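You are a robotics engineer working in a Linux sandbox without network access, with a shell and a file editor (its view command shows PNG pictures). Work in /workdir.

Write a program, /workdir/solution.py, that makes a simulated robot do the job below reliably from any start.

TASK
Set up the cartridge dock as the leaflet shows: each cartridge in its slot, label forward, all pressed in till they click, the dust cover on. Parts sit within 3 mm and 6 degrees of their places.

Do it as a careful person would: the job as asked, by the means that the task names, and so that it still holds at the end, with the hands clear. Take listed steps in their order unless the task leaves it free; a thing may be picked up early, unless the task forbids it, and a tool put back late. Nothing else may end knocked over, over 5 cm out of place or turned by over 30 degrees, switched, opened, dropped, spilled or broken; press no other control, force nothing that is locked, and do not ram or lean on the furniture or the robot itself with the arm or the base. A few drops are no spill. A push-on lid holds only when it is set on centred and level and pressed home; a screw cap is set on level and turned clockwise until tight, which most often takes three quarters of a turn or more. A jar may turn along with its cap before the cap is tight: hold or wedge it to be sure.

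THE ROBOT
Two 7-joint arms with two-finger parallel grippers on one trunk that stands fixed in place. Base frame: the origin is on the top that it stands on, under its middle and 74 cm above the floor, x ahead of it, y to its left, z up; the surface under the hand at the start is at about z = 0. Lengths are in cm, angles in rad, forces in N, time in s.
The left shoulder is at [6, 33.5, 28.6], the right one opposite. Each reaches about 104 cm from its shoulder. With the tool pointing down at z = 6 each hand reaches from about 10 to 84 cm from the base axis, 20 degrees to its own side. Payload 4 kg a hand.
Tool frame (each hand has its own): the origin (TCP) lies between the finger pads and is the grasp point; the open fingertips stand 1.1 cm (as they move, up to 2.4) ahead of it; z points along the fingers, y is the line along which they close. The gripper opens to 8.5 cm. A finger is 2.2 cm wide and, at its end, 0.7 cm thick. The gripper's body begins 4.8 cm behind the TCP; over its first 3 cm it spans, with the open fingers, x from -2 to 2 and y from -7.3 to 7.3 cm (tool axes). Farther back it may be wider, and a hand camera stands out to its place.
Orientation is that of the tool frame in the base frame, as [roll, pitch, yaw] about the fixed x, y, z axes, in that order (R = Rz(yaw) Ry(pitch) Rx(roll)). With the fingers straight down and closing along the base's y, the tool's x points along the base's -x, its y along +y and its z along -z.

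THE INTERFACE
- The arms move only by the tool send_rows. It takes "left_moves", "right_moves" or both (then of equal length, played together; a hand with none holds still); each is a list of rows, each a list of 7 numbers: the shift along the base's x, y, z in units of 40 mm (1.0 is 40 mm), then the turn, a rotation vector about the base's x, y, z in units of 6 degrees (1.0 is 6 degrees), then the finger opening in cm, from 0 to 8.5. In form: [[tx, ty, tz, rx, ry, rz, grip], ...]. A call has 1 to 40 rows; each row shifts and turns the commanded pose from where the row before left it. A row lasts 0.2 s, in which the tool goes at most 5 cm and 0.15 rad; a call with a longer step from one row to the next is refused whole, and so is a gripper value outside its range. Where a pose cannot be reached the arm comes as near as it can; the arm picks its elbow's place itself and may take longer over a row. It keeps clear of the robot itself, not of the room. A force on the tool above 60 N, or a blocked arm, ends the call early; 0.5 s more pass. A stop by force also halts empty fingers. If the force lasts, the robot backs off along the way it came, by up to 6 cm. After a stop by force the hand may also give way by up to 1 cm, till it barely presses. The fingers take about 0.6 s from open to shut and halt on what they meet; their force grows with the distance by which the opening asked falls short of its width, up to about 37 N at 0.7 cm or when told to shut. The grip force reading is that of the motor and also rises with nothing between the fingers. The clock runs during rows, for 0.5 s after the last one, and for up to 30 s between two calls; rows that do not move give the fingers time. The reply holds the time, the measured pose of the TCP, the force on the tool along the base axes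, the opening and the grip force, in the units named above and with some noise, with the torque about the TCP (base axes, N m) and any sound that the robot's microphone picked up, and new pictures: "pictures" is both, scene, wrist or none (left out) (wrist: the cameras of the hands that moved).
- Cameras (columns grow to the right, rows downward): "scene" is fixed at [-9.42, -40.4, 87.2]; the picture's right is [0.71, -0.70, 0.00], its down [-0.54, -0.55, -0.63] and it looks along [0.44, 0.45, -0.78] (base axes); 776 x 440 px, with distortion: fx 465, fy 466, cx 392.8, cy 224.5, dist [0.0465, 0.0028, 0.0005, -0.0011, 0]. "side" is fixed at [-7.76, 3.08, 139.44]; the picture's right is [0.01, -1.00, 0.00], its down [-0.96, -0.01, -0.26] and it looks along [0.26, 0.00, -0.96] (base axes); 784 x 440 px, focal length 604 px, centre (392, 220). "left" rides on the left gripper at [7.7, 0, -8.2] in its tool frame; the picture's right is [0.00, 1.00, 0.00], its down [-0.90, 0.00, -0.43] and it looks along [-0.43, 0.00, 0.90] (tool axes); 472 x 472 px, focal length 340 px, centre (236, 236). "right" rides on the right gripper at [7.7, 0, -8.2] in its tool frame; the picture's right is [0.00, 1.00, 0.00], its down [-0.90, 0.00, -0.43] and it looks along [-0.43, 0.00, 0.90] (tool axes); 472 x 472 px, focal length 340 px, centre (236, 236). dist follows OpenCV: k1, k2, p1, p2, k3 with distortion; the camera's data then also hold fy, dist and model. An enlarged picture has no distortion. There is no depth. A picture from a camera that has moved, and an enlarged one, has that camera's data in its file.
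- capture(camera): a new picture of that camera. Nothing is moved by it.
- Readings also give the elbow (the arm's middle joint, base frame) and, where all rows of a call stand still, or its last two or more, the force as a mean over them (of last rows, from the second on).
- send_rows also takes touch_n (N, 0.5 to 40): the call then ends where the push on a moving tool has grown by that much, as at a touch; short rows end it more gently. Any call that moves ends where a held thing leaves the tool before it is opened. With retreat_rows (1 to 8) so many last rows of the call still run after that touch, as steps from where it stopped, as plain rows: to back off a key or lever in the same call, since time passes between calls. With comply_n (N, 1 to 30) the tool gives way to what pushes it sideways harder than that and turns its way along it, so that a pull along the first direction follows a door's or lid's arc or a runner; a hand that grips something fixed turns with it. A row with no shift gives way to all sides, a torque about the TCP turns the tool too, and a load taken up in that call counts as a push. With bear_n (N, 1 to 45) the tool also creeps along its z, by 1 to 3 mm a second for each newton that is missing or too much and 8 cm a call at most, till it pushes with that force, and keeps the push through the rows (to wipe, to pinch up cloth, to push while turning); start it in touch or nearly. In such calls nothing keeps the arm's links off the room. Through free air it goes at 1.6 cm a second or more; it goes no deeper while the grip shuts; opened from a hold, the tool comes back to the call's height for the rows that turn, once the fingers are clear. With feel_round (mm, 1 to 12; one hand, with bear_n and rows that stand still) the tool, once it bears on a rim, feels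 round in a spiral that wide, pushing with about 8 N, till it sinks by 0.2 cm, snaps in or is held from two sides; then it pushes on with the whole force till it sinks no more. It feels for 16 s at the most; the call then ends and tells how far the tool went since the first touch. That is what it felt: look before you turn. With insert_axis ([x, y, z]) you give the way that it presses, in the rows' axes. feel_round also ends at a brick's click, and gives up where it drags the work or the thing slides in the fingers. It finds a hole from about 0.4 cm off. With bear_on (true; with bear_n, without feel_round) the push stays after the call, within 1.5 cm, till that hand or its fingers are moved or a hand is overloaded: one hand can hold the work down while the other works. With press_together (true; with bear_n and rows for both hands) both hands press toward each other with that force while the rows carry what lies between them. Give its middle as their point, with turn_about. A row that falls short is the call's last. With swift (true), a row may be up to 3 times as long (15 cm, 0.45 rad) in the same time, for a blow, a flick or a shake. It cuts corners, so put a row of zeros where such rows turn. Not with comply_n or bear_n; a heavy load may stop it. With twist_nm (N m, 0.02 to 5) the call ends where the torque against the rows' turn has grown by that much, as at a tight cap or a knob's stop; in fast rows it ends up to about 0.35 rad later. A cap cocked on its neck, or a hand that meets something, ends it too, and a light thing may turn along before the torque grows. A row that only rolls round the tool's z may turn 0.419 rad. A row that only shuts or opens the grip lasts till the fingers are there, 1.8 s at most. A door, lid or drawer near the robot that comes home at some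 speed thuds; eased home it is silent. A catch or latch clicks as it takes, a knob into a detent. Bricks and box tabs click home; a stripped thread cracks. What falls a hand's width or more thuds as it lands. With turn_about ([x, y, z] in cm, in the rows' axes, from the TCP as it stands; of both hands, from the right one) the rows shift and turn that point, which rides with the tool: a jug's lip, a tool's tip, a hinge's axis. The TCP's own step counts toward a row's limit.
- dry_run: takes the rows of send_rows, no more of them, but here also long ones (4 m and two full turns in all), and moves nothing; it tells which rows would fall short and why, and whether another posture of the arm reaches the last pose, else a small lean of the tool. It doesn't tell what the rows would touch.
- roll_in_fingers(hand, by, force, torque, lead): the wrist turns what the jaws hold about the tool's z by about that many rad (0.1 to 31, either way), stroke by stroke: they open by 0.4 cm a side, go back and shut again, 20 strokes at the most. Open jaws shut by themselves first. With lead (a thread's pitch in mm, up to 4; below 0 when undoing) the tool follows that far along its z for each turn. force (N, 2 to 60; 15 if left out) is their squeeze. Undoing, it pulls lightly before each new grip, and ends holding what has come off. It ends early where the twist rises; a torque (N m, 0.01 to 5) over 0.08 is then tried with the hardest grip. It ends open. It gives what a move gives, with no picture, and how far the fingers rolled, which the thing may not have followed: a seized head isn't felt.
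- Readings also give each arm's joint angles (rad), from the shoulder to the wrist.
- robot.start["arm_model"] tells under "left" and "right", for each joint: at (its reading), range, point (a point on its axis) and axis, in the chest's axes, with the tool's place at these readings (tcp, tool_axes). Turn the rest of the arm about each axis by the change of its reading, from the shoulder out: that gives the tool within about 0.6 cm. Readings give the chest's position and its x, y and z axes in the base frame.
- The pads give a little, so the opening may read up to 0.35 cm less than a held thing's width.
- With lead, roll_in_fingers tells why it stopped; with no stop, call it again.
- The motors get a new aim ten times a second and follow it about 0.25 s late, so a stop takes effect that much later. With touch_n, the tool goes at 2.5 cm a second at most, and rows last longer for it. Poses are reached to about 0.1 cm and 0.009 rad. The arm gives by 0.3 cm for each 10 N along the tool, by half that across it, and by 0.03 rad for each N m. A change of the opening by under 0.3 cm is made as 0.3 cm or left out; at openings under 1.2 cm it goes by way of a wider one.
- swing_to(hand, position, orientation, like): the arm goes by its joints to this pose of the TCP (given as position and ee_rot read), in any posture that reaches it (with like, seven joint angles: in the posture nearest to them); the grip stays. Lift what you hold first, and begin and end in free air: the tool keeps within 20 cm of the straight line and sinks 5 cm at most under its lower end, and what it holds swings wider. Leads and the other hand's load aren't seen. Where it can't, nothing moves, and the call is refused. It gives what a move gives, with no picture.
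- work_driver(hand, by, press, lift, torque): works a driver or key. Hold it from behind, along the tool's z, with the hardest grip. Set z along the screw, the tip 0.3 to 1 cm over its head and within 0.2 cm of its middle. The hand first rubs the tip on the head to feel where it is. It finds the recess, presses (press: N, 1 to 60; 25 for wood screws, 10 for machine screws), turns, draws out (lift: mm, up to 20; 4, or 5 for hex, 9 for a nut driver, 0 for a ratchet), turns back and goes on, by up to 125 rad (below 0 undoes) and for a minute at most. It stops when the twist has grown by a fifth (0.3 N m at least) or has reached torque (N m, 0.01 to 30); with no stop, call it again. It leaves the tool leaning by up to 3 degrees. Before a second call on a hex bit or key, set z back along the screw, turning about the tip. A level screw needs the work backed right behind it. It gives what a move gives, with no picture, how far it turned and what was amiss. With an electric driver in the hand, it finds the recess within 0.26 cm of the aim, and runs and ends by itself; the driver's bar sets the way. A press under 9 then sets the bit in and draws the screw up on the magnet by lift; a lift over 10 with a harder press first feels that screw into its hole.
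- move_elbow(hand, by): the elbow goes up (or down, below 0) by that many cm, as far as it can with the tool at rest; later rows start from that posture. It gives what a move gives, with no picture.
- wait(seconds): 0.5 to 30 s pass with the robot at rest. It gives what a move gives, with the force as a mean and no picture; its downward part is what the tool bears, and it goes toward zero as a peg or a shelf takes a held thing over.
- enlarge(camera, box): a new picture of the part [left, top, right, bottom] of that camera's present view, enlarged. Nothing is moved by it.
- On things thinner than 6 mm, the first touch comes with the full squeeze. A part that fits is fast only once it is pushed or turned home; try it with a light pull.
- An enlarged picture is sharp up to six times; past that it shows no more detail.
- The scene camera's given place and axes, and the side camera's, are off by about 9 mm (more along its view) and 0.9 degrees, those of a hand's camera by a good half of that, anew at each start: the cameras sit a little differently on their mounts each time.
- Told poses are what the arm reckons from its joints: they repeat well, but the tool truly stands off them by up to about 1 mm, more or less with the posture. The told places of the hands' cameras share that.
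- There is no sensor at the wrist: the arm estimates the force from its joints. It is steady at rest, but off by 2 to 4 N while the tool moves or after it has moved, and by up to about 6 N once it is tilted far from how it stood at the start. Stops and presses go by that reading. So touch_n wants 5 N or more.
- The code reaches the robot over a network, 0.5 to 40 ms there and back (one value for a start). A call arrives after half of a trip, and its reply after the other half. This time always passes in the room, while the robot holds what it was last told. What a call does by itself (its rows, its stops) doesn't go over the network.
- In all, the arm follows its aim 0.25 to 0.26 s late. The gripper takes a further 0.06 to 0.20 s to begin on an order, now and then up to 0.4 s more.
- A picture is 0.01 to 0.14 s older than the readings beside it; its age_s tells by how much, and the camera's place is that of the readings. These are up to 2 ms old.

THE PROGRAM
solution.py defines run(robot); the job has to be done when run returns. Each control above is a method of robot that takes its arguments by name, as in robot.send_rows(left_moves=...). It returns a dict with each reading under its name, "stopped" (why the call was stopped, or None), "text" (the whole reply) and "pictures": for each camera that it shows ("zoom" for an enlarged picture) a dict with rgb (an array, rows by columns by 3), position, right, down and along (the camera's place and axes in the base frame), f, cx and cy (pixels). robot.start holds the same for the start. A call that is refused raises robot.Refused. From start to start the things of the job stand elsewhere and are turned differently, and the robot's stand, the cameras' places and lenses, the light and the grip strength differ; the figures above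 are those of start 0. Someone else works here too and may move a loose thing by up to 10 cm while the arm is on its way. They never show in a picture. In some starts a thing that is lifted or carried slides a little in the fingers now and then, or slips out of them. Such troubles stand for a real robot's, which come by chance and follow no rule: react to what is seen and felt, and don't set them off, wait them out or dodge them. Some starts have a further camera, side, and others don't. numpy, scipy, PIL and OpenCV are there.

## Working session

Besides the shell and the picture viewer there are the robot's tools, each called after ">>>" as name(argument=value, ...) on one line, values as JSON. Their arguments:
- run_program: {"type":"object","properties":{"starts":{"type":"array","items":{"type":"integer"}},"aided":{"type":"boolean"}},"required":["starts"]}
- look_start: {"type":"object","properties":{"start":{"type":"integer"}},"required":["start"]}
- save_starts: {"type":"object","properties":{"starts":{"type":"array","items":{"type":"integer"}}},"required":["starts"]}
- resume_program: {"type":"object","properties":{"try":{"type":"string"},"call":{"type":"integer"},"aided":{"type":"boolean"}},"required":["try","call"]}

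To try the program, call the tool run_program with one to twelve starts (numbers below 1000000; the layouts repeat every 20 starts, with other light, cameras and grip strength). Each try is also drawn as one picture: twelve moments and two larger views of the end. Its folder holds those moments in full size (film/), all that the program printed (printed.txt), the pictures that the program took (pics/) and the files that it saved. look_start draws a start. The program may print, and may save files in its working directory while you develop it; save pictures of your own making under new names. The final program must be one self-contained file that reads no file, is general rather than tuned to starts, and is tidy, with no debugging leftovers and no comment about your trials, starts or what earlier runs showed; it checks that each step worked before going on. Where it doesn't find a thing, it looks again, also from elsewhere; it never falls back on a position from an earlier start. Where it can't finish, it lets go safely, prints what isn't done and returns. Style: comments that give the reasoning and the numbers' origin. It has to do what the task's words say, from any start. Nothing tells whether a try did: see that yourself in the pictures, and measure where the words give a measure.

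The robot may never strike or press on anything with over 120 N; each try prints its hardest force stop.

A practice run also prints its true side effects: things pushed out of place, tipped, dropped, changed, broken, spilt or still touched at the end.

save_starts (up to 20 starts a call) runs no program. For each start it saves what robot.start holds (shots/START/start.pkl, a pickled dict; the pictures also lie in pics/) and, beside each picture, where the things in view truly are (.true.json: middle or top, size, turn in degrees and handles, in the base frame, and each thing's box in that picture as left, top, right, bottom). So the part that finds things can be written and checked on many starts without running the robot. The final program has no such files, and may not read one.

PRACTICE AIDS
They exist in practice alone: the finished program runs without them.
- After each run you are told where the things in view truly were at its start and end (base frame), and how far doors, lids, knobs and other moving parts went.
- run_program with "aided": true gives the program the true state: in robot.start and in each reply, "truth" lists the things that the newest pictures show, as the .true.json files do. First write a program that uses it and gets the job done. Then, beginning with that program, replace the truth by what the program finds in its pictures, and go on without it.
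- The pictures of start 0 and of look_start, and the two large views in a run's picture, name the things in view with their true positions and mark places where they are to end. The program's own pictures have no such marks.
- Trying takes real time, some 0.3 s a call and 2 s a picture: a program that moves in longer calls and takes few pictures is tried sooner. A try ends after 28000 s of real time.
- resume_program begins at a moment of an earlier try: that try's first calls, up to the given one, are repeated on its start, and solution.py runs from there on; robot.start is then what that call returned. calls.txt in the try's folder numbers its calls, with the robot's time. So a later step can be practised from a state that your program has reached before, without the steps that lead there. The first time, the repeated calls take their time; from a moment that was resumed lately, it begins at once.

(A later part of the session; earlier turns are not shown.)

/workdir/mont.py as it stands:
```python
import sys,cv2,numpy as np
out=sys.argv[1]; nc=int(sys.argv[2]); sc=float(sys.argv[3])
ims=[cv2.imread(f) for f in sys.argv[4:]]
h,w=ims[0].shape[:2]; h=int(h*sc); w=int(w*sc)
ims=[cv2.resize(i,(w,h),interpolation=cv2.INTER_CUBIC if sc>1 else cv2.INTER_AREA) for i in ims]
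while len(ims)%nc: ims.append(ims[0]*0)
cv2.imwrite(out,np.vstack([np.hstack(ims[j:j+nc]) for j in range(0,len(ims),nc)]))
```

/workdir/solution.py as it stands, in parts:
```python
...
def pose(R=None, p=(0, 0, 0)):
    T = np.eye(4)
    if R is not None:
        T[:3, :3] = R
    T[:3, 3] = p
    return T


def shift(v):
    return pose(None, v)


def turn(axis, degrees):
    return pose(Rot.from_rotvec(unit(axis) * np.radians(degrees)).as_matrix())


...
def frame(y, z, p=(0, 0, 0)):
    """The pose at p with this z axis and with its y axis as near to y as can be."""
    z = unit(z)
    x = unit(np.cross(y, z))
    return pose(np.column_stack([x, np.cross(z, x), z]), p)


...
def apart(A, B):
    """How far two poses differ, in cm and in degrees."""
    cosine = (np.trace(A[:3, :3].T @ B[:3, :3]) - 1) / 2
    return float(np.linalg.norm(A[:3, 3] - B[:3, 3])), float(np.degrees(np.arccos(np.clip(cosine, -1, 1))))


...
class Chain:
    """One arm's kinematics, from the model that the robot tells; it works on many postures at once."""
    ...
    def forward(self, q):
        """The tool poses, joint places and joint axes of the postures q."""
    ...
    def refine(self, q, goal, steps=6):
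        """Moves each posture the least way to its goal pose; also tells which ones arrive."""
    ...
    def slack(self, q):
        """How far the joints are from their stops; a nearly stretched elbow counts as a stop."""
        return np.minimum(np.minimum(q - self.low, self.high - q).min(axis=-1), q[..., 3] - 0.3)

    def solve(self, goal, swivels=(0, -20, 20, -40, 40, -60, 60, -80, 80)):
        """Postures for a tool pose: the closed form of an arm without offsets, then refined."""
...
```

View /workdir/tmp/a.png

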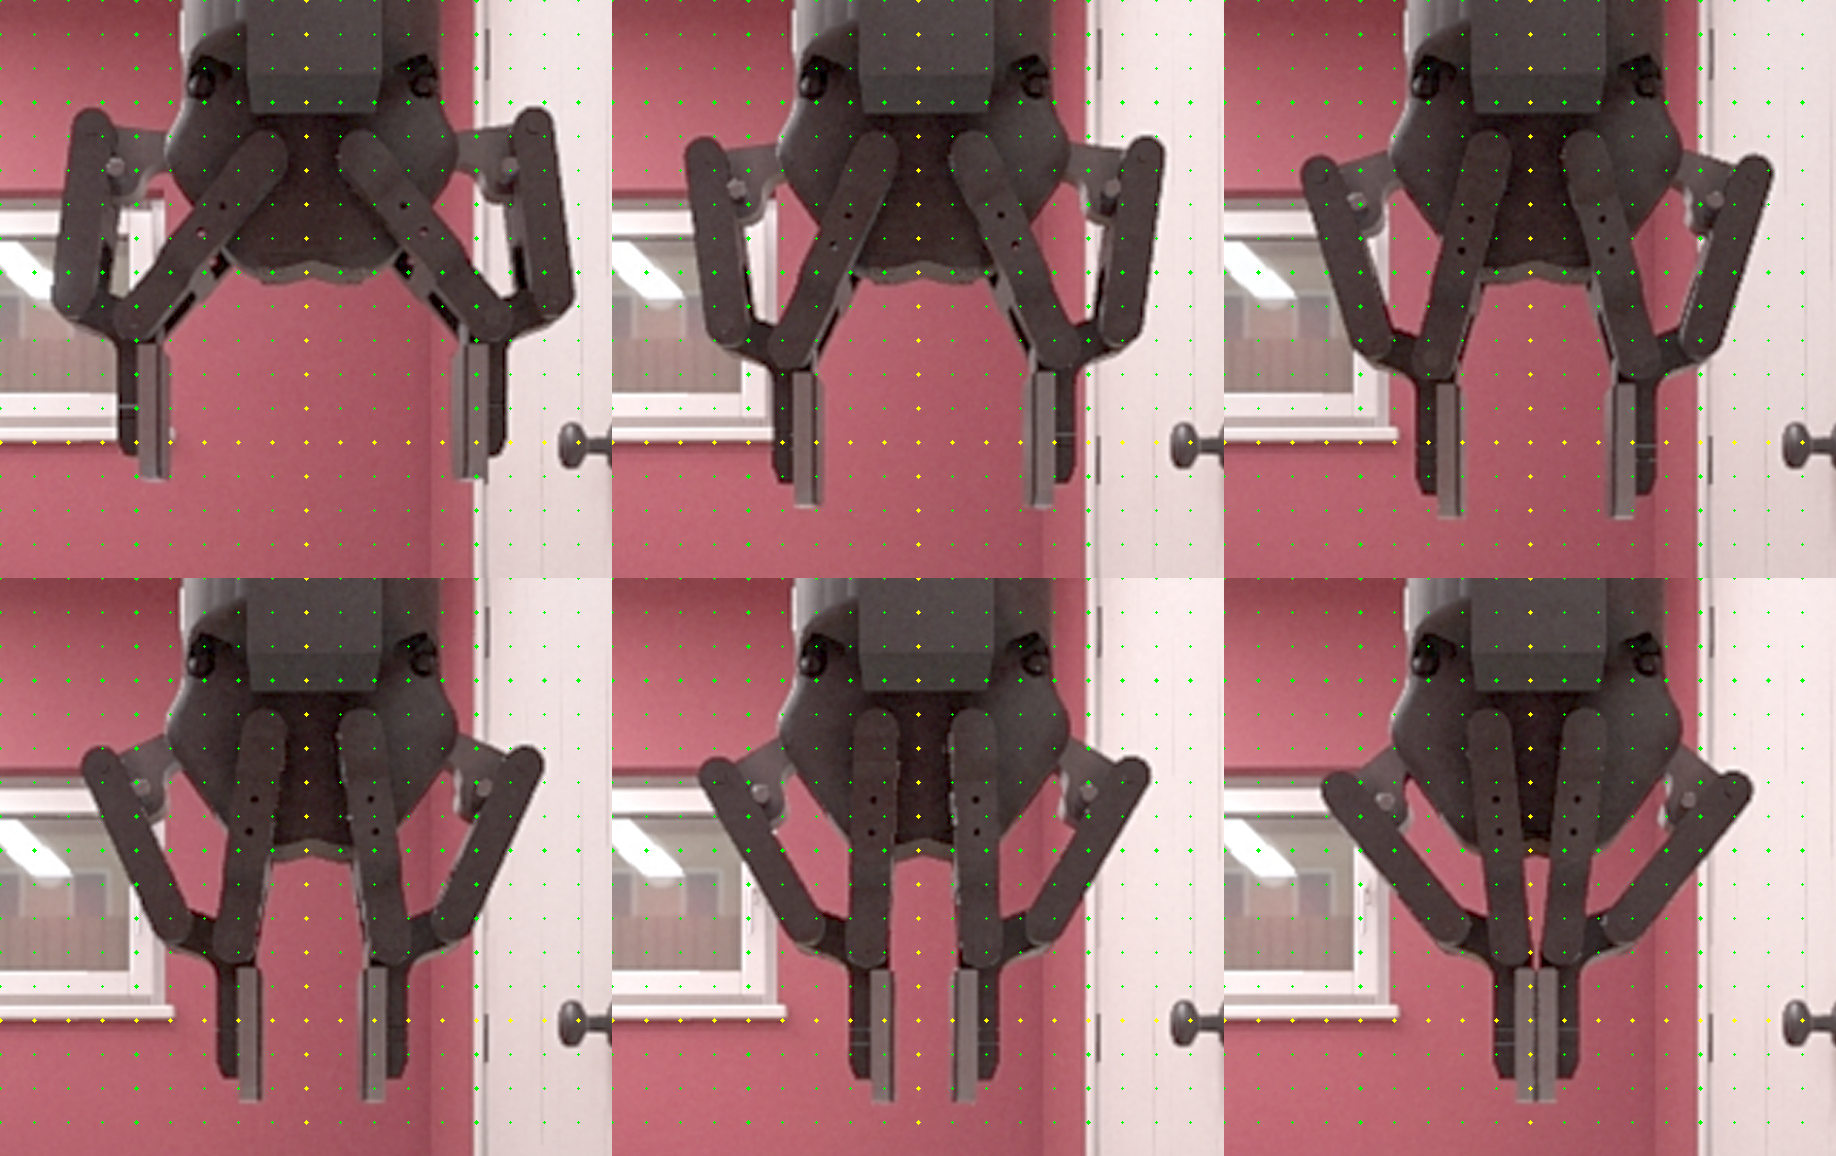

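View /workdir/tmp/b.png

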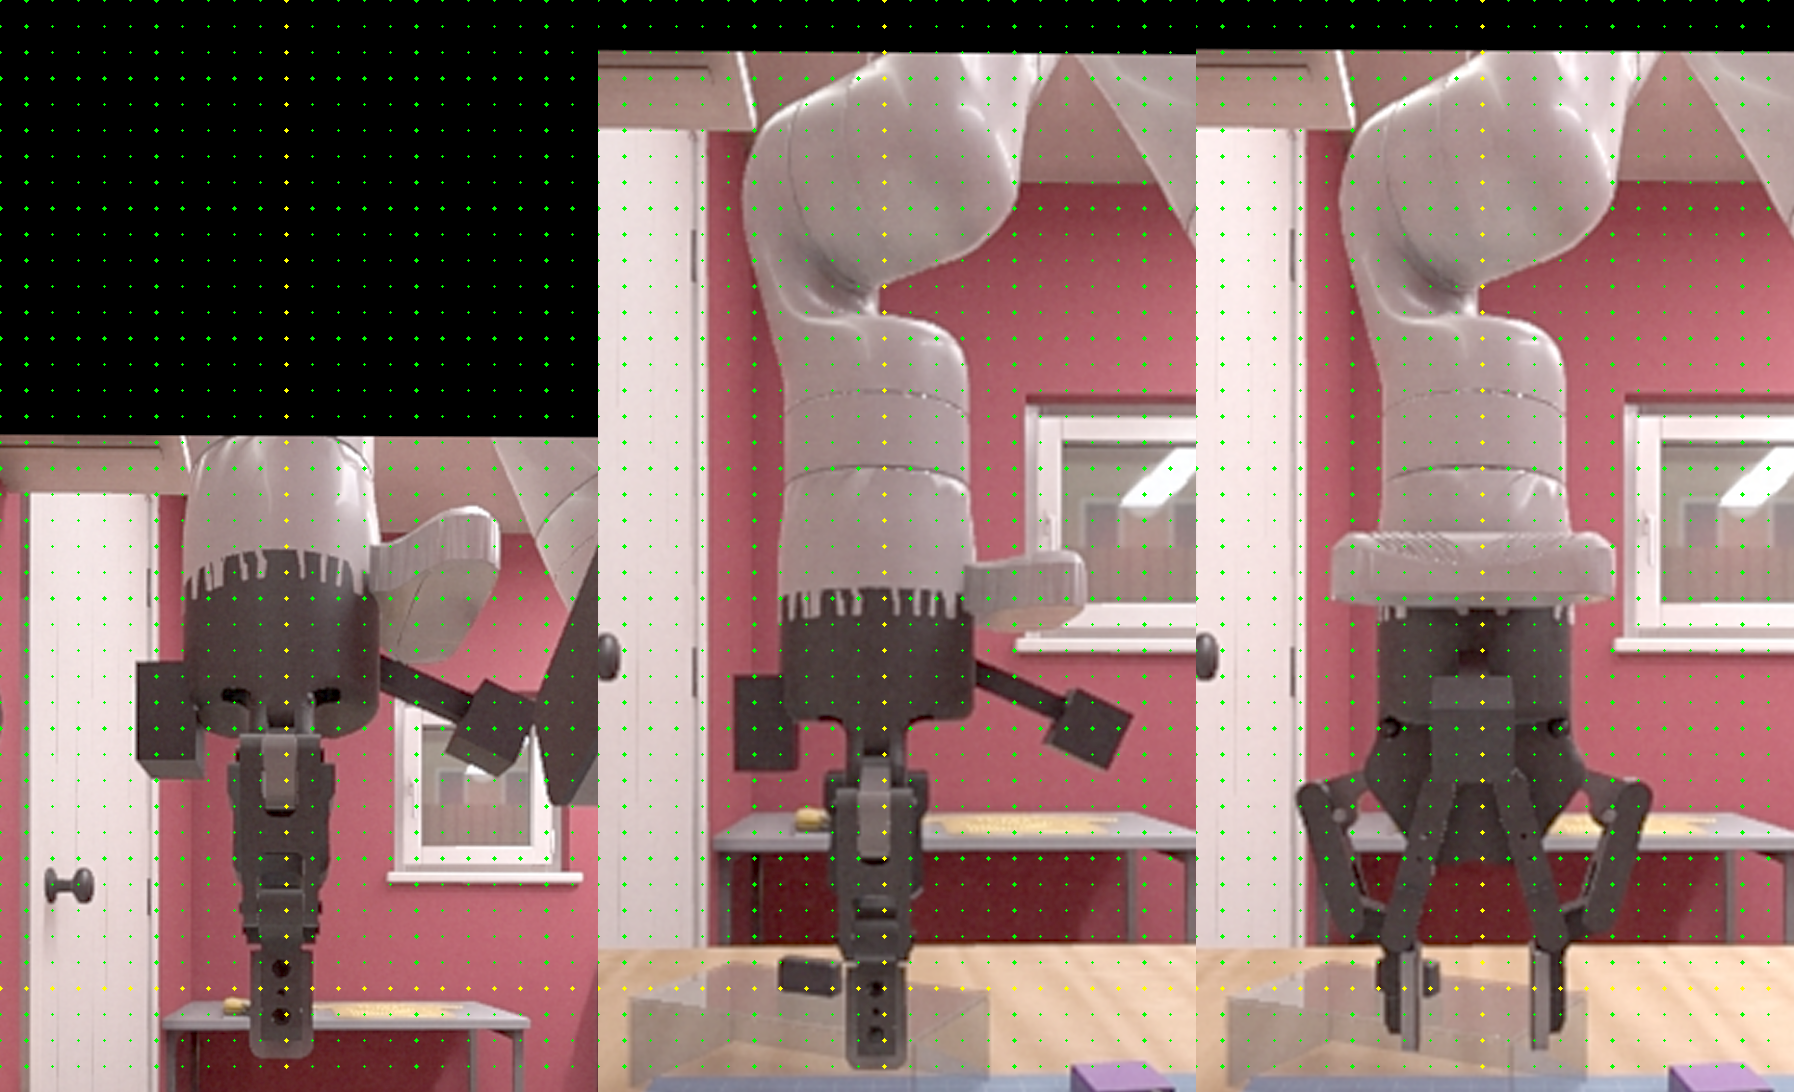

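```bash
cd /workdir; cat > src/30_body.py <<'EOF'

# ----------------------------------------------------------------------------- clearance
# What moves is a set of balls (x, y, z, radius); what stands still is a list of boxes (pose, size).
def tip_ahead(opening):
    """How far the fingertips stand ahead of the TCP: they ride on 5.7 cm links, 1.1 cm open, 2.4 cm shut."""
    return float(np.sqrt(5.7 ** 2 - (opening / 2 - 0.55) ** 2) - 3.28)


def string_of_balls(a, b, radius, count):
    return [[*p, radius] for p in np.linspace(a, b, count)]


@functools.lru_cache(maxsize=None)
def hand_balls(opening):
    """The hand in its tool frame, traced from pictures that one hand took of the other."""
    y, tip = opening / 2, tip_ahead(opening)
    finger = [[x, y + dy, tip - 0.1, 0.1] for x in (-1, 0, 1) for dy in (0.1, 0.58)]
    finger += [[x, y + 0.34, tip - z, 0.34] for x in (-0.76, 0, 0.76) for z in (0.4, 1.0, 1.7, 2.5, 3.4)]
    finger += [[x, y + 0.9, tip - z, 0.42] for x in (-0.4, 0.4) for z in (1.1, 1.9, 2.8, 3.7)]
    for x in (-1, 1):
        finger += string_of_balls((0.8 * x, y + 2.3, tip - 5.1), (0.8 * x, 5.7 + min(y, 2) / 3, -6.8 - y / 2), 0.75, 4)
        finger += string_of_balls((0.9 * x, y + 0.8, tip - 4.5), (1.3 * x, 1.3, -8.5), 0.75, 4)
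    palm = [[0, -1, -6.7, 1.9], [0, 1, -6.7, 1.9], [0, -2.4, -8.6, 2.1], [0, 2.4, -8.6, 2.1], [-4.3, 0, -10, 2.3]]
    wrist = string_of_balls((0, 0, -12.5), (0, 0, -24.5), 4.1, 5)
    cameras = [[8, 0, -9.6, 2], [5.3, 0, -11.4, 1]] + string_of_balls((5.8, -3, -15.6), (5.8, 3, -15.6), 2.3, 3)
    return np.vstack([finger, np.array(finger) * [1, -1, 1, 1], palm, wrist, cameras])


def place_balls(T, balls):
    """The balls at each of the poses T."""
    centres = balls[:, :3] @ np.swapaxes(T[..., :3, :3], -1, -2) + T[..., None, :3, 3]
    return np.concatenate([centres, np.broadcast_to(balls[:, 3:], centres.shape[:-1] + (1,))], axis=-1)


def link_balls(joints):
    """Upper arm and forearm; their housings are 4.6 cm in radius and bulge to 6.2 cm at the joints."""
    shoulder, elbow, wrist = joints[:, None, 1], joints[:, None, 3], joints[:, None, 5]
    s = np.linspace(0, 1, 9)[:, None]
    centres = np.concatenate([shoulder + s * (elbow - shoulder), elbow + s[1:] * (wrist - elbow)], axis=1)
    radii = np.array([6.2, 5.6, 5, 5, 5, 5, 5, 5.6, 6.2, 5.6, 5, 4.6, 4.4, 4.4, 4.6, 5.2, 5.8])
    return np.concatenate([centres, np.tile(radii[:, None], (len(joints), 1, 1))], axis=2)


def gap_to_boxes(balls, boxes):
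    """For each set of balls, the least gap to any box; below 0 they overlap."""
    gap = np.full(balls.shape[:-2], 99.0)
    for T, size in boxes:
        out = np.abs((balls[..., :3] - T[:3, 3]) @ T[:3, :3]) - np.asarray(size) / 2
        distance = np.linalg.norm(np.maximum(out, 0), axis=-1) + np.minimum(out.max(axis=-1), 0)
        gap = np.minimum(gap, (distance - balls[..., 3]).min(axis=-1))
    return gap


def gap_to_balls(balls, others):
    a, b = balls[..., :3], others[..., :3]
    square = (a * a).sum(-1)[..., None] + (b * b).sum(-1)[..., None, :] - 2 * a @ np.swapaxes(b, -1, -2)
    return (np.sqrt(np.maximum(square, 0)) - balls[..., 3:] - others[..., None, :, 3]).min(axis=(-1, -2))


def block(x, y, z):
    """The upright box that spans these ranges."""
    return shift(np.mean([x, y, z], axis=1)), np.ptp([x, y, z], axis=1)


# The work cell round the robot's stand, at its tightest: the wall ahead, the wall on the right, the shelf
# with its lamp, and the foot of the camera mast between the arms.
TABLE = block((-50, 100), (-100, 100), (-20, 0))
ROOM = [block((69, 99), (-99, 99), (0, 199)), block((-99, 99), (-99, -61.5), (0, 199)),
        block((46, 99), (-99, 99), (71, 199)), block((-5, 5), (-5, 5), (0, 8)), block((-11, 7.5), (-2.8, 2.8), (7, 11.5))]
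MAST = np.array(string_of_balls((-1, 0, 10), (-17, 0, 78), 2.6, 24))

EOF
cat > src/40_arms.py <<'EOF'

# ----------------------------------------------------------------------------- moving the arms
class Setback(Exception):
    """A step did not work out; the caller looks again and tries anew."""


class Arm:
    """One arm: its readings, its last orders and what it holds."""

    def __init__(self, name, start):
        self.name = name
        self.side = 1 if name == "left" else -1
        self.chain = Chain(start["arm_model"][name], pose(np.array(start["chest axes"]).T, start["chest position"]))
        self.foot = np.array(string_of_balls(self.chain.base + 2 * Z, self.chain.base + 24 * Z, 5.2, 9))
        self.read(start)
        self.aim = self.tool
        self.opening = 8.5
        self.mount = np.eye(4)      # from the camera's told pose to its true one
        self.white = np.ones(3)     # the colour that this camera shows for white
        self.held = None            # the part in the fingers
        self.grip = None            # the tool's pose in that part's frame
        self.other = None

    def read(self, reply):
        def value(key):
            return np.array(reply[f"{self.name}_{key}"], float)

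        self.tool = pose(Rot.from_euler("xyz", value("ee_rot")).as_matrix(), value("position"))
        self.q, self.force, self.gap = value("joint angles"), value("contact_force"), float(value("finger_gap"))

    def balls(self, q=None, opening=None):
        """The links and the hand, in the postures q."""
        tool, joints, _ = self.chain.forward(self.q[None] if q is None else q)
        return link_balls(joints), place_balls(tool, hand_balls(round(self.gap if opening is None else opening, 1)))

    def body(self, q=None, opening=None):
        """All balls of the arm in one posture."""
        links, hand = self.balls(None if q is None else q[None], opening)
        return np.vstack([self.foot, links[0], hand[0]])

    def load(self, q):
        tool = self.chain.forward(q)[0]
        return place_balls(tool @ np.linalg.inv(self.grip), self.held.kind.balls)


class Mover:
    """Plans and runs the arms' moves, clear of the room, of each other and of what is on the table."""

    def __init__(self, robot, obstacles):
        self.robot = robot
        self.obstacles = obstacles
        self.left, self.right = self.arms = [Arm(name, robot.start) for name in ("left", "right")]
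        self.left.other, self.right.other = self.right, self.left
        self.rests = {arm: self.rest_posture(arm) for arm in self.arms}
        self.random = np.random.default_rng(0)

    def call(self, control, **arguments):
        try:
            reply = getattr(self.robot, control)(**arguments)
        except self.robot.Refused as refusal:
            raise Setback(f"{control} was refused: {refusal}") from None
        if "left_position" in reply:
            for arm in self.arms:
                arm.read(reply)
        return reply

    @staticmethod
    def rest_posture(arm):
        """High and a little outward, so that the other hand can reach the table under it."""
        q = arm.chain.solve(frame(Y, -Z, (27, 42 * arm.side, 43)), swivels=(0,))
        return q[np.abs(q - arm.q).sum(axis=1).argmin()]

    def room_gap(self, arm, q, other=None, opening=None):
        """The least gap between the arm and the room, the mast, its own foot or the other arm."""
        links, hand = arm.balls(q, opening)
        both = np.concatenate([links, hand], axis=1)
        around = np.vstack([MAST, arm.other.body() if other is None else other])
        own = np.concatenate([np.tile(arm.foot, (len(q), 1, 1)), links[:, :7]], axis=1)
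        return np.min([gap_to_boxes(both, ROOM), gap_to_balls(both, around), gap_to_balls(hand, own),
                       gap_to_boxes(links, self.obstacles()) - 1], axis=0)

    def free_gap(self, arm, q, other=None, opening=None):
        """As room_gap, and the hand and its load have to clear the things on the table by 1 cm more."""
        boxes = self.obstacles()
        gap = np.minimum(self.room_gap(arm, q, other, opening), gap_to_boxes(arm.balls(q, opening)[1], boxes) - 1)
        if arm.held:
            load = arm.load(q)
            around = np.vstack([MAST, arm.foot, arm.other.body() if other is None else other])
            gap = np.min([gap, gap_to_boxes(load, boxes + ROOM) - 0.5, gap_to_balls(load, around)], axis=0)
        return gap

    def effort(self, arm, q, start=None):
        """What a posture costs: the way there, joints near their stops and an upper arm that leans back."""
        way = np.abs(q - (arm.q if start is None else start))
        return (way.max(axis=1) + 0.15 * way.sum(axis=1) + 6 * np.maximum(0.3 - arm.chain.slack(q), 0)
                + 4 * np.maximum(-q[:, 1] - 0.1, 0) + np.maximum(np.abs(q[:, 0]) - 1.5, 0))

    def posture(self, arm, goal, other=None, margin=2.0):
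        """The cheapest posture in free air for a tool pose, with its cost, or None."""
        q = arm.chain.solve(goal)
        cost = self.effort(arm, q)
        for batch in np.array_split(np.argsort(cost)[:16], 4):
            if len(batch):
                free = batch[self.free_gap(arm, q[batch], other) > margin]
                if len(free):
                    return q[free[0]], cost[free[0]]
        return None

    def reach_in(self, arm, goal, away, opening, other=None, start=None, margin=0.8):
        """Postures for a straight move between goal and goal shifted by away: (outer, inner, cost) or None."""
        inner = arm.chain.solve(goal)
        inner = inner[np.argsort(self.effort(arm, inner, start))[:18]]
        if not len(inner):
            return None
        q, gap, sound = inner, self.room_gap(arm, inner, other, opening), np.ones(len(inner), bool)
        for share in (1 / 3, 2 / 3, 1):
            before = q
            q, arrived = arm.chain.refine(q, shift(share * np.asarray(away)) @ goal, steps=4)
            sound &= arrived & (arm.chain.slack(q) > 0.06) & (np.abs(q - before).max(axis=1) < 0.35)
            gap = np.minimum(gap, self.room_gap(arm, q, other, opening))
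        cost = (self.effort(arm, q, start) + 0.7 * np.maximum(3 - gap, 0)
                + 6 * np.maximum(0.25 - arm.chain.slack(inner), 0))
        cost[~sound | (gap < margin)] = np.inf
        best = cost.argmin()
        return (q[best], inner[best], cost[best]) if np.isfinite(cost[best]) else None

    def route(self, arm, goal):
        """Postures to pass through to the goal: straight if that is clear, else over the top or round about."""
        start, chain = arm.q, arm.chain
        ends = self.free_gap(arm, np.array([start, goal]))

        def clear(a, b):
            q = np.linspace(a, b, int(np.abs(b - a) @ [25, 25, 15, 20, 12, 12, 6]) + 2)
            # An end of the way may lie closer to things than the 2 cm that are kept in between.
            need = np.min([np.full(len(q), 2.0)] + [gap - 0.3 + 2 * np.abs(q - end).max(axis=1)
                                                    for gap, end in zip(ends, (start, goal))], axis=0)
            return all(np.all(self.free_gap(arm, q[i::4]) >= need[i::4]) for i in (2, 0, 1, 3) if i < len(q))

        def raised(q, height):
            up, arrived = chain.refine(q[None], shift(height * Z) @ chain.forward(q[None])[0][0], steps=8)
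            return up[0] if arrived[0] and chain.slack(up[0]) > 0.05 else q

        def ways():
            yield []
            for height in (6, 14):
                yield [raised((start + goal) / 2, height)]
                yield [raised(start, height), raised(goal, height)]
            yield [self.rests[arm]]
            for attempt in range(60):
                up = raised(start, 10), raised(goal, 10)
                via = self.random.uniform(0.3, 0.7, 7) * (up[1] - up[0]) + up[0]
                via = via + self.random.normal(0, 0.2 + attempt / 150, 7)
                via = np.clip(via, chain.low + 0.2, chain.high - 0.2)
                via[3] = max(via[3], 0.6)
                if self.free_gap(arm, via[None])[0] > 3:
                    yield [via]
                    yield [up[0], via, up[1]]

        for vias in ways():
            stops = [start, *vias, goal]
            if all(clear(a, b) for a, b in zip(stops, stops[1:])):
                return stops
        return None

    def swing(self, arm, goal):
        """Goes by the joints to a posture; the other arm steps aside if it is in the way."""
        stops = self.route(arm, goal)
        if stops is None and not arm.other.held and not self.at_rest(arm.other):
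            self.rest(arm.other)
            stops = self.route(arm, goal)
        if stops is None:
            raise Setback(f"the {arm.name} arm finds no clear way")
        for a, b in zip(stops, stops[1:]):
            self.swing_leg(arm, a, b)

    def swing_leg(self, arm, a, b):
        if np.abs(b - a).max() < 0.004:
            return
        tools = arm.chain.forward(np.linspace(a, b, 9))[0]
        path = tools[:, :3, 3]
        # swing_to allows 20 cm of bulge and 5 cm of sag; well within that it goes straight by the joints.
        if (np.linalg.norm(path - np.linspace(path[0], path[-1], 9), axis=1).max() > 14
                or path[:, 2].min() < path[[0, -1], 2].min() - 3.5):
            self.swing_leg(arm, a, (a + b) / 2)
            return self.swing_leg(arm, (a + b) / 2, b)
        reply = self.call("swing_to", hand=arm.name, position=path[-1].tolist(), like=b.tolist(),
                          orientation=Rot.from_matrix(tools[-1, :3, :3]).as_euler("xyz").tolist())
        arm.aim = tools[-1]
        if reply["stopped"] or apart(arm.tool, arm.aim)[0] > 1:
            arm.aim = arm.tool
            raise Setback(f"the {arm.name} arm's swing ended early ({reply['stopped']})")

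    def at_rest(self, arm):
        return np.abs(arm.q - self.rests[arm]).max() < 0.3

    def rest(self, arm):
        if not self.at_rest(arm):
            stops = self.route(arm, self.rests[arm])
            if stops is None:
                raise Setback(f"the {arm.name} arm finds no clear way to its rest")
            for a, b in zip(stops, stops[1:]):
                self.swing_leg(arm, a, b)

    def rows(self, arm, goal=None, opening=None, step=2.0, still=0, **options):
        """A straight move at step cm a row, then some still rows; gives the robot's reply."""
        goal = arm.aim if goal is None else goal
        arm.opening = arm.opening if opening is None else float(np.clip(opening, 0, 8.5))
        way = goal[:3, 3] - arm.aim[:3, 3]
        spin = np.degrees(Rot.from_matrix(goal[:3, :3] @ arm.aim[:3, :3].T).as_rotvec())
        count = int(np.clip(np.ceil(max(np.linalg.norm(way) / step, np.linalg.norm(spin) / 5)), 1, 40 - still))
        # A row counts shifts in units of 4 cm and turns in units of 6 degrees.
        moves = [[*(way / count / 4).tolist(), *(spin / count / 6).tolist(), arm.opening]] * count
        moves += [[0, 0, 0, 0, 0, 0, arm.opening]] * still
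        reply = self.call("send_rows", **{f"{arm.name}_moves": moves}, **options)
        arm.aim = arm.tool if reply["stopped"] or "bear_n" in options else goal
        return reply

    def line(self, arm, goal, step=2.0, **options):
        """A straight move that has to arrive."""
        reply = self.rows(arm, goal, step=step, **options)
        distance, angle = apart(arm.tool, goal)
        if reply["stopped"] or distance > 0.5 or angle > 3:
            arm.aim = arm.tool
            raise Setback(f"the {arm.name} hand fell {distance:.1f} cm short ({reply['stopped']})")

    def fingers(self, arm, opening):
        if abs(opening - arm.opening) > 0.01:
            self.rows(arm, opening=opening, still=1)

EOF
cat > src/00_head.py <<'EOF'
import functools
import itertools

import cv2
import numpy as np
from scipy import ndimage
from scipy.optimize import least_squares, linear_sum_assignment
from scipy.spatial.transform import Rotation as Rot

EOF
cat > exp2.py <<'EOF'
import pickle,types
np.set_printoptions(precision=2,suppress=True,linewidth=170)
def extra(o): return [l for l in o['text'].split('\n') if not l.startswith(('left_','right_','chest','time_s')) and 'allow' not in l]
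def say(n,a,o): print(n,'t',o['time_s'],a.tool[:3,3],'F',a.force,'M',o[a.name+'_moment'],'gap',a.gap,extra(o),{k:v for k,v in o.items() if not k.startswith(('left_','right_','chest','time_s','text','pictures','truth'))})
def snap(m,a,name,box=None):
    p=dict(m.robot.capture(camera=a.name)['pictures'][a.name] if box is None else m.robot.enlarge(camera=a.name,box=box)['pictures']['zoom'])
    p.update(hand=a.name,T={k.name:k.tool for k in m.arms},gap={k.name:k.gap for k in m.arms})
    cv2.imwrite(name+'.png',p['rgb'][:,:,::-1]); pickle.dump(p,open(name+'.pkl','wb'))
def run(robot):
    boxes=[TABLE,block((16,49),(-25,41),(0,5.6)),(shift([57,8,13.3])@turn(Y,27),(1,42,30)),block((30,49),(30,48),(0,7.7))]
    m=Mover(robot,lambda:boxes); L,R=m.arms
    m.rest(L); m.rest(R); snap(m,L,'restL'); snap(m,R,'restR')
    def pick(a,Ts,opening,up=8):
        T,r=min([(T,r) for T in Ts if (r:=m.reach_in(a,T,up*Z,opening))],key=lambda x:x[1][2])
        m.swing(a,r[0]); m.fingers(a,opening); m.line(a,shift(1.5*Z)@T); o=m.rows(a,T,step=.5,touch_n=6); say('down',a,o)
        o=m.rows(a,opening=0,still=2); say('shut',a,o); m.line(a,shift(up*Z)@T); return T
    def insert(a,T,depth,name,bear=25):
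        r=m.reach_in(a,T,8*Z,1.6); m.swing(a,r[0]); m.line(a,shift((depth+.3)*Z)@T); snap(m,a,name+'_hover')
        o=m.rows(a,still=2,bear_n=bear,feel_round=4); say('feel '+name,a,o); print('   goal',T[:3,3])
        o=m.call('wait',seconds=.6); say('after',a,o)
    # yellow: centre (34.9,-14), yaw -32; back is up
    for name,c,yaw,slot,off in[('yellow',(34.9,-14,1.7),-32,(38.3,10.4),(0,0)),('red',(25.2,-20.5,1.7),2,(33.7,15.8),(.2,.15))]:
        w=turn(Z,yaw)[:3,0]; up=np.cross(w,Z)
        P=pose(np.column_stack([Z,np.cross(up,Z),up]),np.array(c)+.7*up); print(P)
        GA=frame(Y,-X,(-.55+2.2,0,-.8))
        if name=='red': GA=GA
        A,B=(R,L) if name=='yellow' else (L,R)
        T=pick(A,[P@GA,P@GA@turn(Z,180)],5.4); GA=np.linalg.inv(P)@T; snap(m,A,name+'_A')
        best=None
        for GB in(frame(X,-Z,(0,0,2.0)),frame(-X,-Z,(0,0,2.0))):
            H=frame(np.cross([0,-A.side,1],[0,A.side,1]),[0,-A.side,1],(32,0,15))
            ra=m.reach_in(A,H@GA,-5*(H@GA)[:3,2],5.4,other=B.foot); 
            rb=m.reach_in(B,H@GB,-6*(H@GB)[:3,2],2.8,other=A.foot)
            print(ra,rb,gap_to_balls(place_balls(GA,hand_balls(5.4)),place_balls(GB,hand_balls(2.8))))
            if rb and(best is None or rb[2]<best[1][2]): best=GB,rb
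        GB,rb=best
        m.swing(A,ra[1]); m.fingers(B,2.8); m.swing(B,rb[0]); snap(m,B,name+'_B0'); o=m.rows(B,H@GB,step=1,touch_n=6); say('in',B,o)
        o=m.rows(B,opening=0,still=2); say('shut',B,o); say('   A',A,o); m.fingers(A,5.4); m.line(A,H@GA@shift(-5*Z)); snap(m,A,name+'_A1'); snap(m,B,name+'_B1')
        m.line(A,H@GA@shift(-12*Z)); snap(m,A,name+'_A2'); m.rest(A)
        G=shift([slot[0]+off[0],slot[1]+off[1],4.3+2.1])
        insert(B,G@GB,1.4,name); m.fingers(B,2.6); m.line(B,shift(8*Z)@B.aim); snap(m,B,name+'_done'); m.rest(B)
    T=pick(R,[frame(X,-Z,(22,8,5.5)),frame(-X,-Z,(22,8,5.5))],2.6); snap(m,R,'stick')
    insert(R,shift([17,-9.45,2.2])@T,1.2,'stick'); m.fingers(R,2.6); m.line(R,shift(8*Z)@R.aim); m.rest(R)
    T=pick(L,[frame(X,-Z,(20.1,-30.5,2.7)),frame(-X,-Z,(20.1,-30.5,2.7))],4.6); snap(m,L,'knob')
    m.swing(L,m.posture(L,frame(X,[0,-.98,-.2],[36,8,24]))[0])
    m.swing(R,m.posture(R,frame(-X,[0,.9,-.43],[36,-4,24]))[0]); snap(m,R,'under'); snap(m,R,'underz',[166,120,306,260]); m.rest(R)
    insert(L,shift([33.1-20.1,-1.45+30.5,4.45])@T,1.1,'knob'); m.fingers(L,4); m.line(L,shift(8*Z)@L.aim); snap(m,L,'knob_done')
    w=turn(Z,-153)[:3,1]
    T=pick(L,[frame(w,-Z,(39.8,39.5,9.0)),frame(-w,-Z,(39.8,39.5,9.0))],3.2,12); snap(m,L,'cover')
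    T=frame(X,-Z,(36,10.4,9+3.4)); r=m.reach_in(L,T,8*Z,1.2); m.swing(L,r[0]); snap(m,L,'cover_hover'); m.line(L,shift(1*Z)@T)
    o=m.rows(L,shift(-.5*Z)@T,step=.2,touch_n=6); say('cover down',L,o)
    o=m.rows(L,still=10,bear_n=20); say('cover press',L,o); m.fingers(L,3); m.line(L,shift(8*Z)@L.aim); snap(m,L,'cover_done'); m.rest(L)
EOF
cat src/*.py exp2.py > solution.py
```

```text
(no output)
```

>>> run_program(starts=[0], aided=true)

```text
start 0: the program crashed; ended at 51 s after 15 calls; force stops 0; side effects: none; picture: runs/005_start0/film.png
truly, at the start (base frame, cm): dust cover middle [39.8, 39.5, 4.3], turned -153.0 degrees; purple design cartridge middle [23.7, 35.4, 1.7], turned 174.0 degrees; yellow design cartridge middle [34.9, -14.0, 1.7], turned -32.0 degrees; green design cartridge middle [28.4, 23.4, 1.7], turned 159.0 degrees; red design cartridge middle [25.2, -20.5, 1.7], turned 2.0 degrees; blue design cartridge middle [12.3, 18.7, 0.8], turned 128.0 degrees; orange design cartridge middle [17.3, -1.6, 1.7], turned 158.0 degrees; link stick middle [22.0, 8.0, 3.2], turned -90.0 degrees; selector knob middle [20.1, -30.5, 0.9], turned -14.0 degrees; dock leaflet middle [60.1, 8.3, 13.3], turned -90.0 degrees; cartridge dock middle [36.0, 8.0, 3.2], turned -90.0 degrees; blue project board middle [32.5, 8.0, 1.0], turned -90.0 degrees
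truly, at the end (base frame, cm): dust cover middle [39.8, 39.5, 4.3], turned -153.0 degrees; purple design cartridge middle [23.7, 35.4, 1.7], turned 174.0 degrees; yellow design cartridge middle [45.9, -10.6, 1.7], turned 48.0 degrees; green design cartridge middle [28.4, 23.4, 1.7], turned 159.0 degrees; red design cartridge middle [25.2, -20.5, 1.7], turned 2.0 degrees; blue design cartridge middle [12.3, 18.7, 0.8], turned 128.0 degrees; orange design cartridge middle [17.3, -1.6, 1.7], turned 158.0 degrees; link stick middle [22.0, 8.0, 3.2], turned -90.0 degrees; selector knob middle [20.1, -30.5, 0.9], turned -14.0 degrees; cartridge dock middle [36.0, 8.0, 3.2], turned -90.0 degrees; dock leaflet middle [60.1, 8.3, 13.3], turned -90.0 degrees; blue project board middle [32.5, 8.0, 1.0], turned -90.0 degrees
[[  0.    -0.85  -0.53  34.53]
 [  0.     0.53  -0.85 -14.59]
 [  1.     0.     0.     1.7 ]
 [  0.     0.     0.     1.  ]]
down t 41.0 [ 34.92 -13.95   3.88] F [1.6 0.  3. ] M [0.08, 0.2, 0.0] gap 5.44 ["stopped in row 3 (right hand): the force on the tool changed by as much as was asked; the commanded pose now lies on the row's line, as far along as the tool got"] {'stopped': "stopped in row 3 (right hand): the force on the tool changed by as much as was asked; the commanded pose now lies on the row's line, as far along as the tool got", "right joints allow a turn about the tool's z of": [1.571, -6.283], 'stopped in row 3 (right hand)': "the force on the tool changed by as much as was asked; the commanded pose now lies on the row's line, as far along as the tool got"}
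shut t 43.0 [ 35.01 -13.85   4.1 ] F [ 0.4 -0.1  6.4] M [-0.04, 0.17, 0.11] gap 4.24 [] {'stopped': None, "right joints allow a turn about the tool's z of": [1.571, -6.283]}
(array([-0.32,  0.37, -0.67,  2.35,  1.96, -0.56, -0.81]), array([-0.2 ,  0.53, -0.72,  2.36,  1.64, -0.37, -0.52]), np.float64(4.205122863191557)) (array([-0.73,  1.07, -1.71,  2.32,  1.11,  0.55, -1.58]), array([-0.52,  0.99, -1.44,  2.34,  1.47,  0.32, -1.91]), np.float64(3.720387543490121)) 1.6168331417518214
(array([-0.32,  0.37, -0.67,  2.35,  1.96, -0.56, -0.81]), array([-0.2 ,  0.53, -0.72,  2.36,  1.64, -0.37, -0.52]), np.float64(4.205122863191557)) (array([-0.35,  0.32, -0.67,  2.33, -1.11,  0.62, -2.46]), array([-0.21,  0.51, -0.74,  2.35, -1.44,  0.37, -2.18]), np.float64(2.8116521112249053)) 1.6168331417518214
Traceback (most recent call last):
  File "solution.py", line 479, in run
    m.swing(A,ra[1]); m.fingers(B,2.8); m.swing(B,rb[0]); snap(m,B,name+'_B0'); o=m.rows(B,H@GB,step=1,touch_n=6); say('in',B,o)
    ~~~~~~~^^^^^^^^^
  File "solution.py", line 387, in swing
    self.swing_leg(arm, a, b)
    ~~~~~~~~~~~~~~^^^^^^^^^^^
  File "solution.py", line 404, in swing_leg
    raise Setback(f"the {arm.name} arm's swing ended early ({reply['stopped']})")
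<run_path>.Setback: the right arm's swing ended early (stopped (right hand): the held thing left the tool; the commanded pose is now the measured one)
```

```bash
cd /workdir; cat runs/005_start0/printed.txt | cut -c1-520
```

```text
[[  0.    -0.85  -0.53  34.53]
 [  0.     0.53  -0.85 -14.59]
 [  1.     0.     0.     1.7 ]
 [  0.     0.     0.     1.  ]]
down t 41.0 [ 34.92 -13.95   3.88] F [1.6 0.  3. ] M [0.08, 0.2, 0.0] gap 5.44 ["stopped in row 3 (right hand): the force on the tool changed by as much as was asked; the commanded pose now lies on the row's line, as far along as the tool got"] {'stopped': "stopped in row 3 (right hand): the force on the tool changed by as much as was asked; the commanded pose now lies on the row's line, as far along as the tool got", "right joints allow a turn about the tool's z of": [1.571, -6.283], 'stopped in row 3 (right hand)
shut t 43.0 [ 35.01 -13.85   4.1 ] F [ 0.4 -0.1  6.4] M [-0.04, 0.17, 0.11] gap 4.24 [] {'stopped': None, "right joints allow a turn about the tool's z of": [1.571, -6.283]}
(array([-0.32,  0.37, -0.67,  2.35,  1.96, -0.56, -0.81]), array([-0.2 ,  0.53, -0.72,  2.36,  1.64, -0.37, -0.52]), np.float64(4.205122863191557)) (array([-0.73,  1.07, -1.71,  2.32,  1.11,  0.55, -1.58]), array([-0.52,  0.99, -1.44,  2.34,  1.47,  0.32, -1.91]), np.float64(3.720387543490121)) 1.6168331417518214
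(array([-0.32,  0.37, -0.67,  2.35,  1.96, -0.56, -0.81]), array([-0.2 ,  0.53, -0.72,  2.36,  1.64, -0.37, -0.52]), np.float64(4.205122863191557)) (array([-0.35,  0.32, -0.67,  2.33, -1.11,  0.62, -2.46]), array([-0.21,  0.51, -0.74,  2.35, -1.44,  0.37, -2.18]), np.float64(2.8116521112249053)) 1.6168331417518214
Traceback (most recent call last):
  File "solution.py", line 479, in run
    m.swing(A,ra[1]); m.fingers(B,2.8); m.swing(B,rb[0]); snap(m,B,name+'_B0'); o=m.rows(B,H@GB,step=1,touch_n=6); say('in',B,o)
    ~~~~~~~^^^^^^^^^
  File "solution.py", line 387, in swing
    self.swing_leg(arm, a, b)
    ~~~~~~~~~~~~~~^^^^^^^^^^^
  File "solution.py", line 404, in swing_leg
    raise Setback(f"the {arm.name} arm's swing ended early ({reply['stopped']})")
<run_path>.Setback: the right arm's swing ended early (stopped (right hand): the held thing left the tool; the commanded pose is now the measured one)
```

```bash
cd /workdir; D=runs/005_start0; cat $D/calls.txt; python3 mont.py tmp/b.png 3 1.3 $D/{restL,restR,yellow_A}.png
```

```text
1 5.9 s swing_to
2 16.4 s swing_to
3 27.8 s swing_to
4 33.1 s swing_to
5 33.1 s capture
6 33.2 s capture
7 37.0 s swing_to
8 38.4 s send_rows
9 39.7 s send_rows
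10 41.0 s send_rows
11 43.0 s send_rows
12 44.4 s send_rows
13 44.4 s capture
14 49.1 s swing_to
15 50.8 s swing_to
```

View /workdir/tmp/b.png

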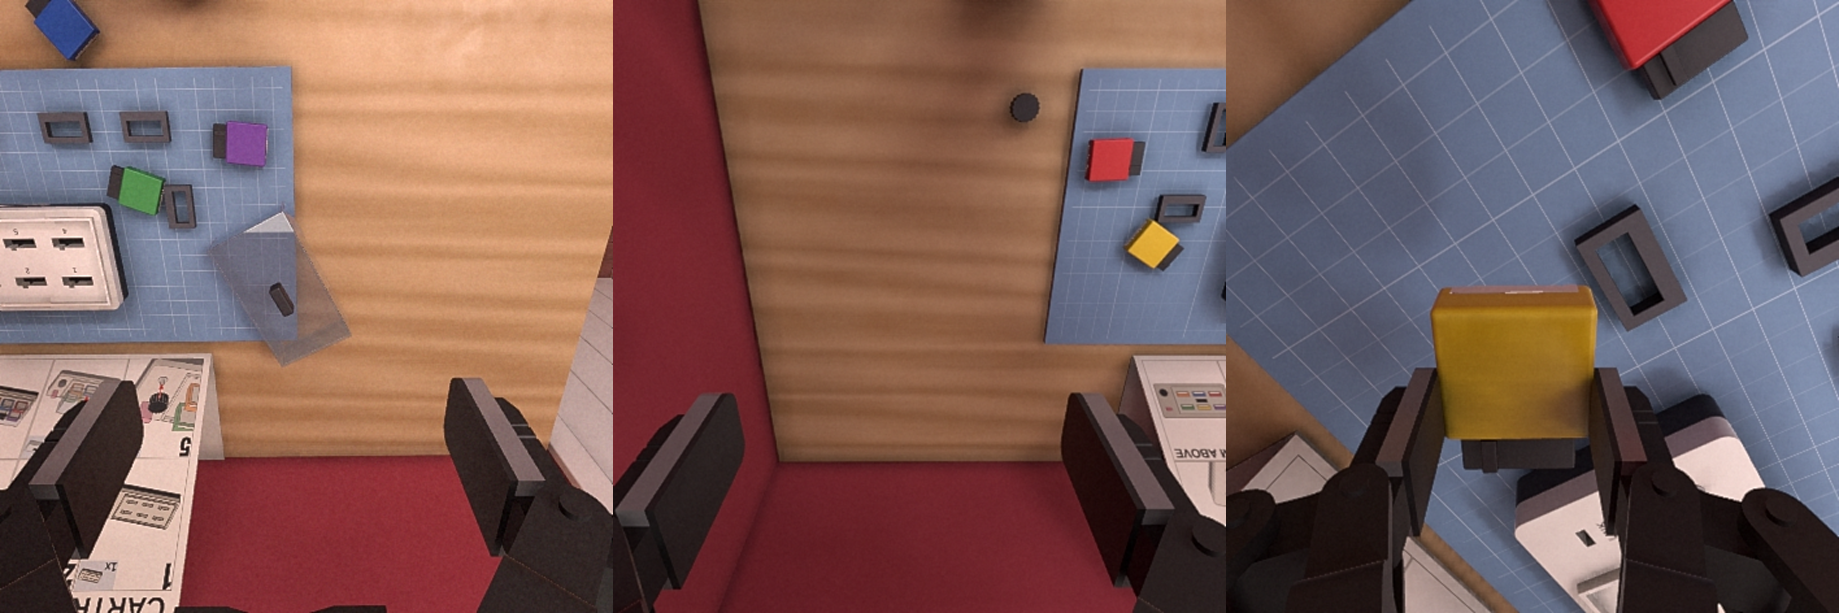

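```bash
cd /workdir; cat > fake.py <<'EOF'
import numpy as np,dev,copy
from scipy.spatial.transform import Rotation as Rot
class Fake:
    class Refused(Exception): pass
    def __init__(s,n,S,verbose=True):
        s.S=S; s.start=dev.load(n); s.o=dict(s.start); s.v=verbose; s.t=0
        s.ch={h:S.Chain(s.start['arm_model'][h],S.pose(np.array(s.start['chest axes']).T,s.start['chest position'])) for h in('left','right')}
    def setq(s,h,q):
        T=s.ch[h].forward(np.array(q)[None])[0][0]
        s.o=dict(s.o); s.o.update({h+'_joint angles':list(q),h+'_position':T[:3,3].tolist(),h+'_ee_rot':Rot.from_matrix(T[:3,:3]).as_euler('xyz').tolist(),'time_s':s.t,'stopped':None,'text':''}); return s.o
    def swing_to(s,hand,position,orientation,like):
        d=abs(np.array(like)-s.o[hand+'_joint angles']).max(); s.t+=.6+d*3
        if s.v: print('  swing',hand,np.round(position,1),np.round(like,2),round(d,2))
        return s.setq(hand,like)
    def send_rows(s,**k):
        for h in s.ch:
            if h+'_moves' in k:
                q=np.array(s.o[h+'_joint angles'])[None]; T=s.ch[h].forward(q)[0][0]
                for r in k[h+'_moves']:
                    T[:3,3]+=4*np.array(r[:3]); T[:3,:3]=Rot.from_rotvec(np.radians(6*np.array(r[3:6]))).as_matrix()@T[:3,:3]; q,ok=s.ch[h].refine(q,T); s.t+=.2
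                s.t+=.5; s.setq(h,q[0]); s.o[h+'_finger_gap']=r[6]
        return s.o
    def wait(s,seconds): return s.o
EOF
cat src/*.py > k.py; cat > t1.py <<'EOF'
import k,time
from k import *
from fake import Fake
boxes=[TABLE,block((16,49),(-25,41),(0,5.6)),(shift([57,8,13.3])@turn(Y,27),(1,42,30)),block((30,49),(30,48),(0,7.7))]
m=Mover(Fake(0,k),lambda:boxes)
print(m.left.q,m.rests.values())
for a in m.arms:
    print(m.free_gap(a,np.linspace(a.q,m.rests[a],12)))
    t=time.time(); m.rest(a); print(time.time()-t)
EOF
python3 t1.py
```

```text
[ 0.054  0.389 -0.609  1.574  0.23   1.251  2.442] dict_values([array([-0.406, -0.199,  0.003,  1.638,  0.001,  1.702, -2.732]), array([-0.407, -0.199,  0.004,  1.639,  0.001,  1.702, -2.732])])
[ 7.415  5.882  4.38   2.985  1.857  1.275  1.548  2.767  4.757  7.282 10.117 13.124]
  swing left [37.5 30.2 36.9] [ 0.07  0.   -0.15  1.67  0.13  1.47  0.67] 1.77
  swing left [27. 42. 43.] [-0.41 -0.2   0.    1.64  0.    1.7  -2.73] 3.4
0.09555864334106445
[ 2.02   1.802  1.349  0.705  0.088 -0.179  0.303  1.708  3.9    6.658  9.772 12.2  ]
  swing right [ 32.5 -46.1  28.8] [-0.27  0.45 -0.18  1.59  0.34  1.77 -1.13] 3.69
  swing right [ 27. -42.  43.] [-0.41 -0.2   0.    1.64  0.    1.7  -2.73] 1.6
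0.14385128021240234
```

```bash
cd /workdir; python3 - <<'EOF'
s=open('src/40_arms.py').read()
a=s.index("    @staticmethod\n    def rest_posture"); b=s.index("    def room_gap")
s=s[:a]+'''    @staticmethod
    def rest_posture(arm):
        """Upper arm upright and hand high, so that the other hand reaches the table under it."""
        q = np.array([0.2 * arm.side, -0.1, 0, 1.55, 0, 1.4, 0]) * arm.chain.signs
        q[6] = np.clip(arm.q[6], -2.6, 2.6)
        if abs(arm.q[4]) > np.pi / 2:       # a wrist that is flipped over stays so
            q[4:6] = 2.7 * np.sign(arm.q[4]), -q[5]
        return q

'''+s[b:]
s=s.replace("        self.rests = {arm: self.rest_posture(arm) for arm in self.arms}\n","")
s=s.replace("np.abs(arm.q - self.rests[arm]).max() < 0.3","np.abs(arm.q - self.rest_posture(arm)).max() < 0.3")
s=s.replace("self.rests[arm]","self.rest_posture(arm)")
open('src/40_arms.py','w').write(s)
s=open('exp2.py').read()
s=s.replace("[('yellow',(34.9,-14,1.7),-32,(38.3,10.4),(0,0)),('red',(25.2,-20.5,1.7),2,(33.7,15.8),(.2,.15))]","[('purple',(23.7,35.4,1.7),174,(38.3,15.8),(0,0)),('red',(25.2,-20.5,1.7),2,(33.7,15.8),(.2,.15))]")
s=s.replace("name=='yellow'","name=='purple'").replace("(-.55+2.2,0,-.8)","(-.55+2.2,0,-.4)")
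s=s.replace(",{k:v for k,v in o.items() if not k.startswith(('left_','right_','chest','time_s','text','pictures','truth'))})",",'real',round(time.time()-T0))").replace("import pickle,types","import pickle,time\nT0=time.time()")
s=s.replace("print(ra,rb,","print(").replace("(32,0,15)","(35,0,17)")
open('exp2.py','w').write(s)
EOF
cat src/*.py > k.py; sed -i 's/m.rests.values()/0/; s/m.rests\[a\]/m.rest_posture(a)/' t1.py; python3 t1.py; cat src/*.py exp2.py > solution.py
```

```text
[ 0.054  0.389 -0.609  1.574  0.23   1.251  2.442] 0
[7.415 5.982 4.537 3.119 1.812 0.775 0.271 0.561 1.676 3.413 5.454 7.733]
  swing left [21.  25.1 26.2] [-0.28  0.22 -0.48  2.01 -0.14  1.51  2.12] 0.44
  swing left [41.2 40.  44.6] [-0.2  -0.1   0.    1.55  0.    1.4   2.44] 0.48
0.22996139526367188
[ 2.02   1.851  1.445  0.809  0.016 -0.719 -1.051 -0.576  0.792  2.807  5.133  7.708]
  swing right [ 25.4 -12.7  35.4] [-0.21  0.14 -0.78  1.68 -0.23  1.6   1.76] 0.81
  swing right [ 41.2 -40.   44.6] [-0.2  -0.1  -0.    1.55 -0.    1.4   2.56] 0.81
0.3370239734649658
```

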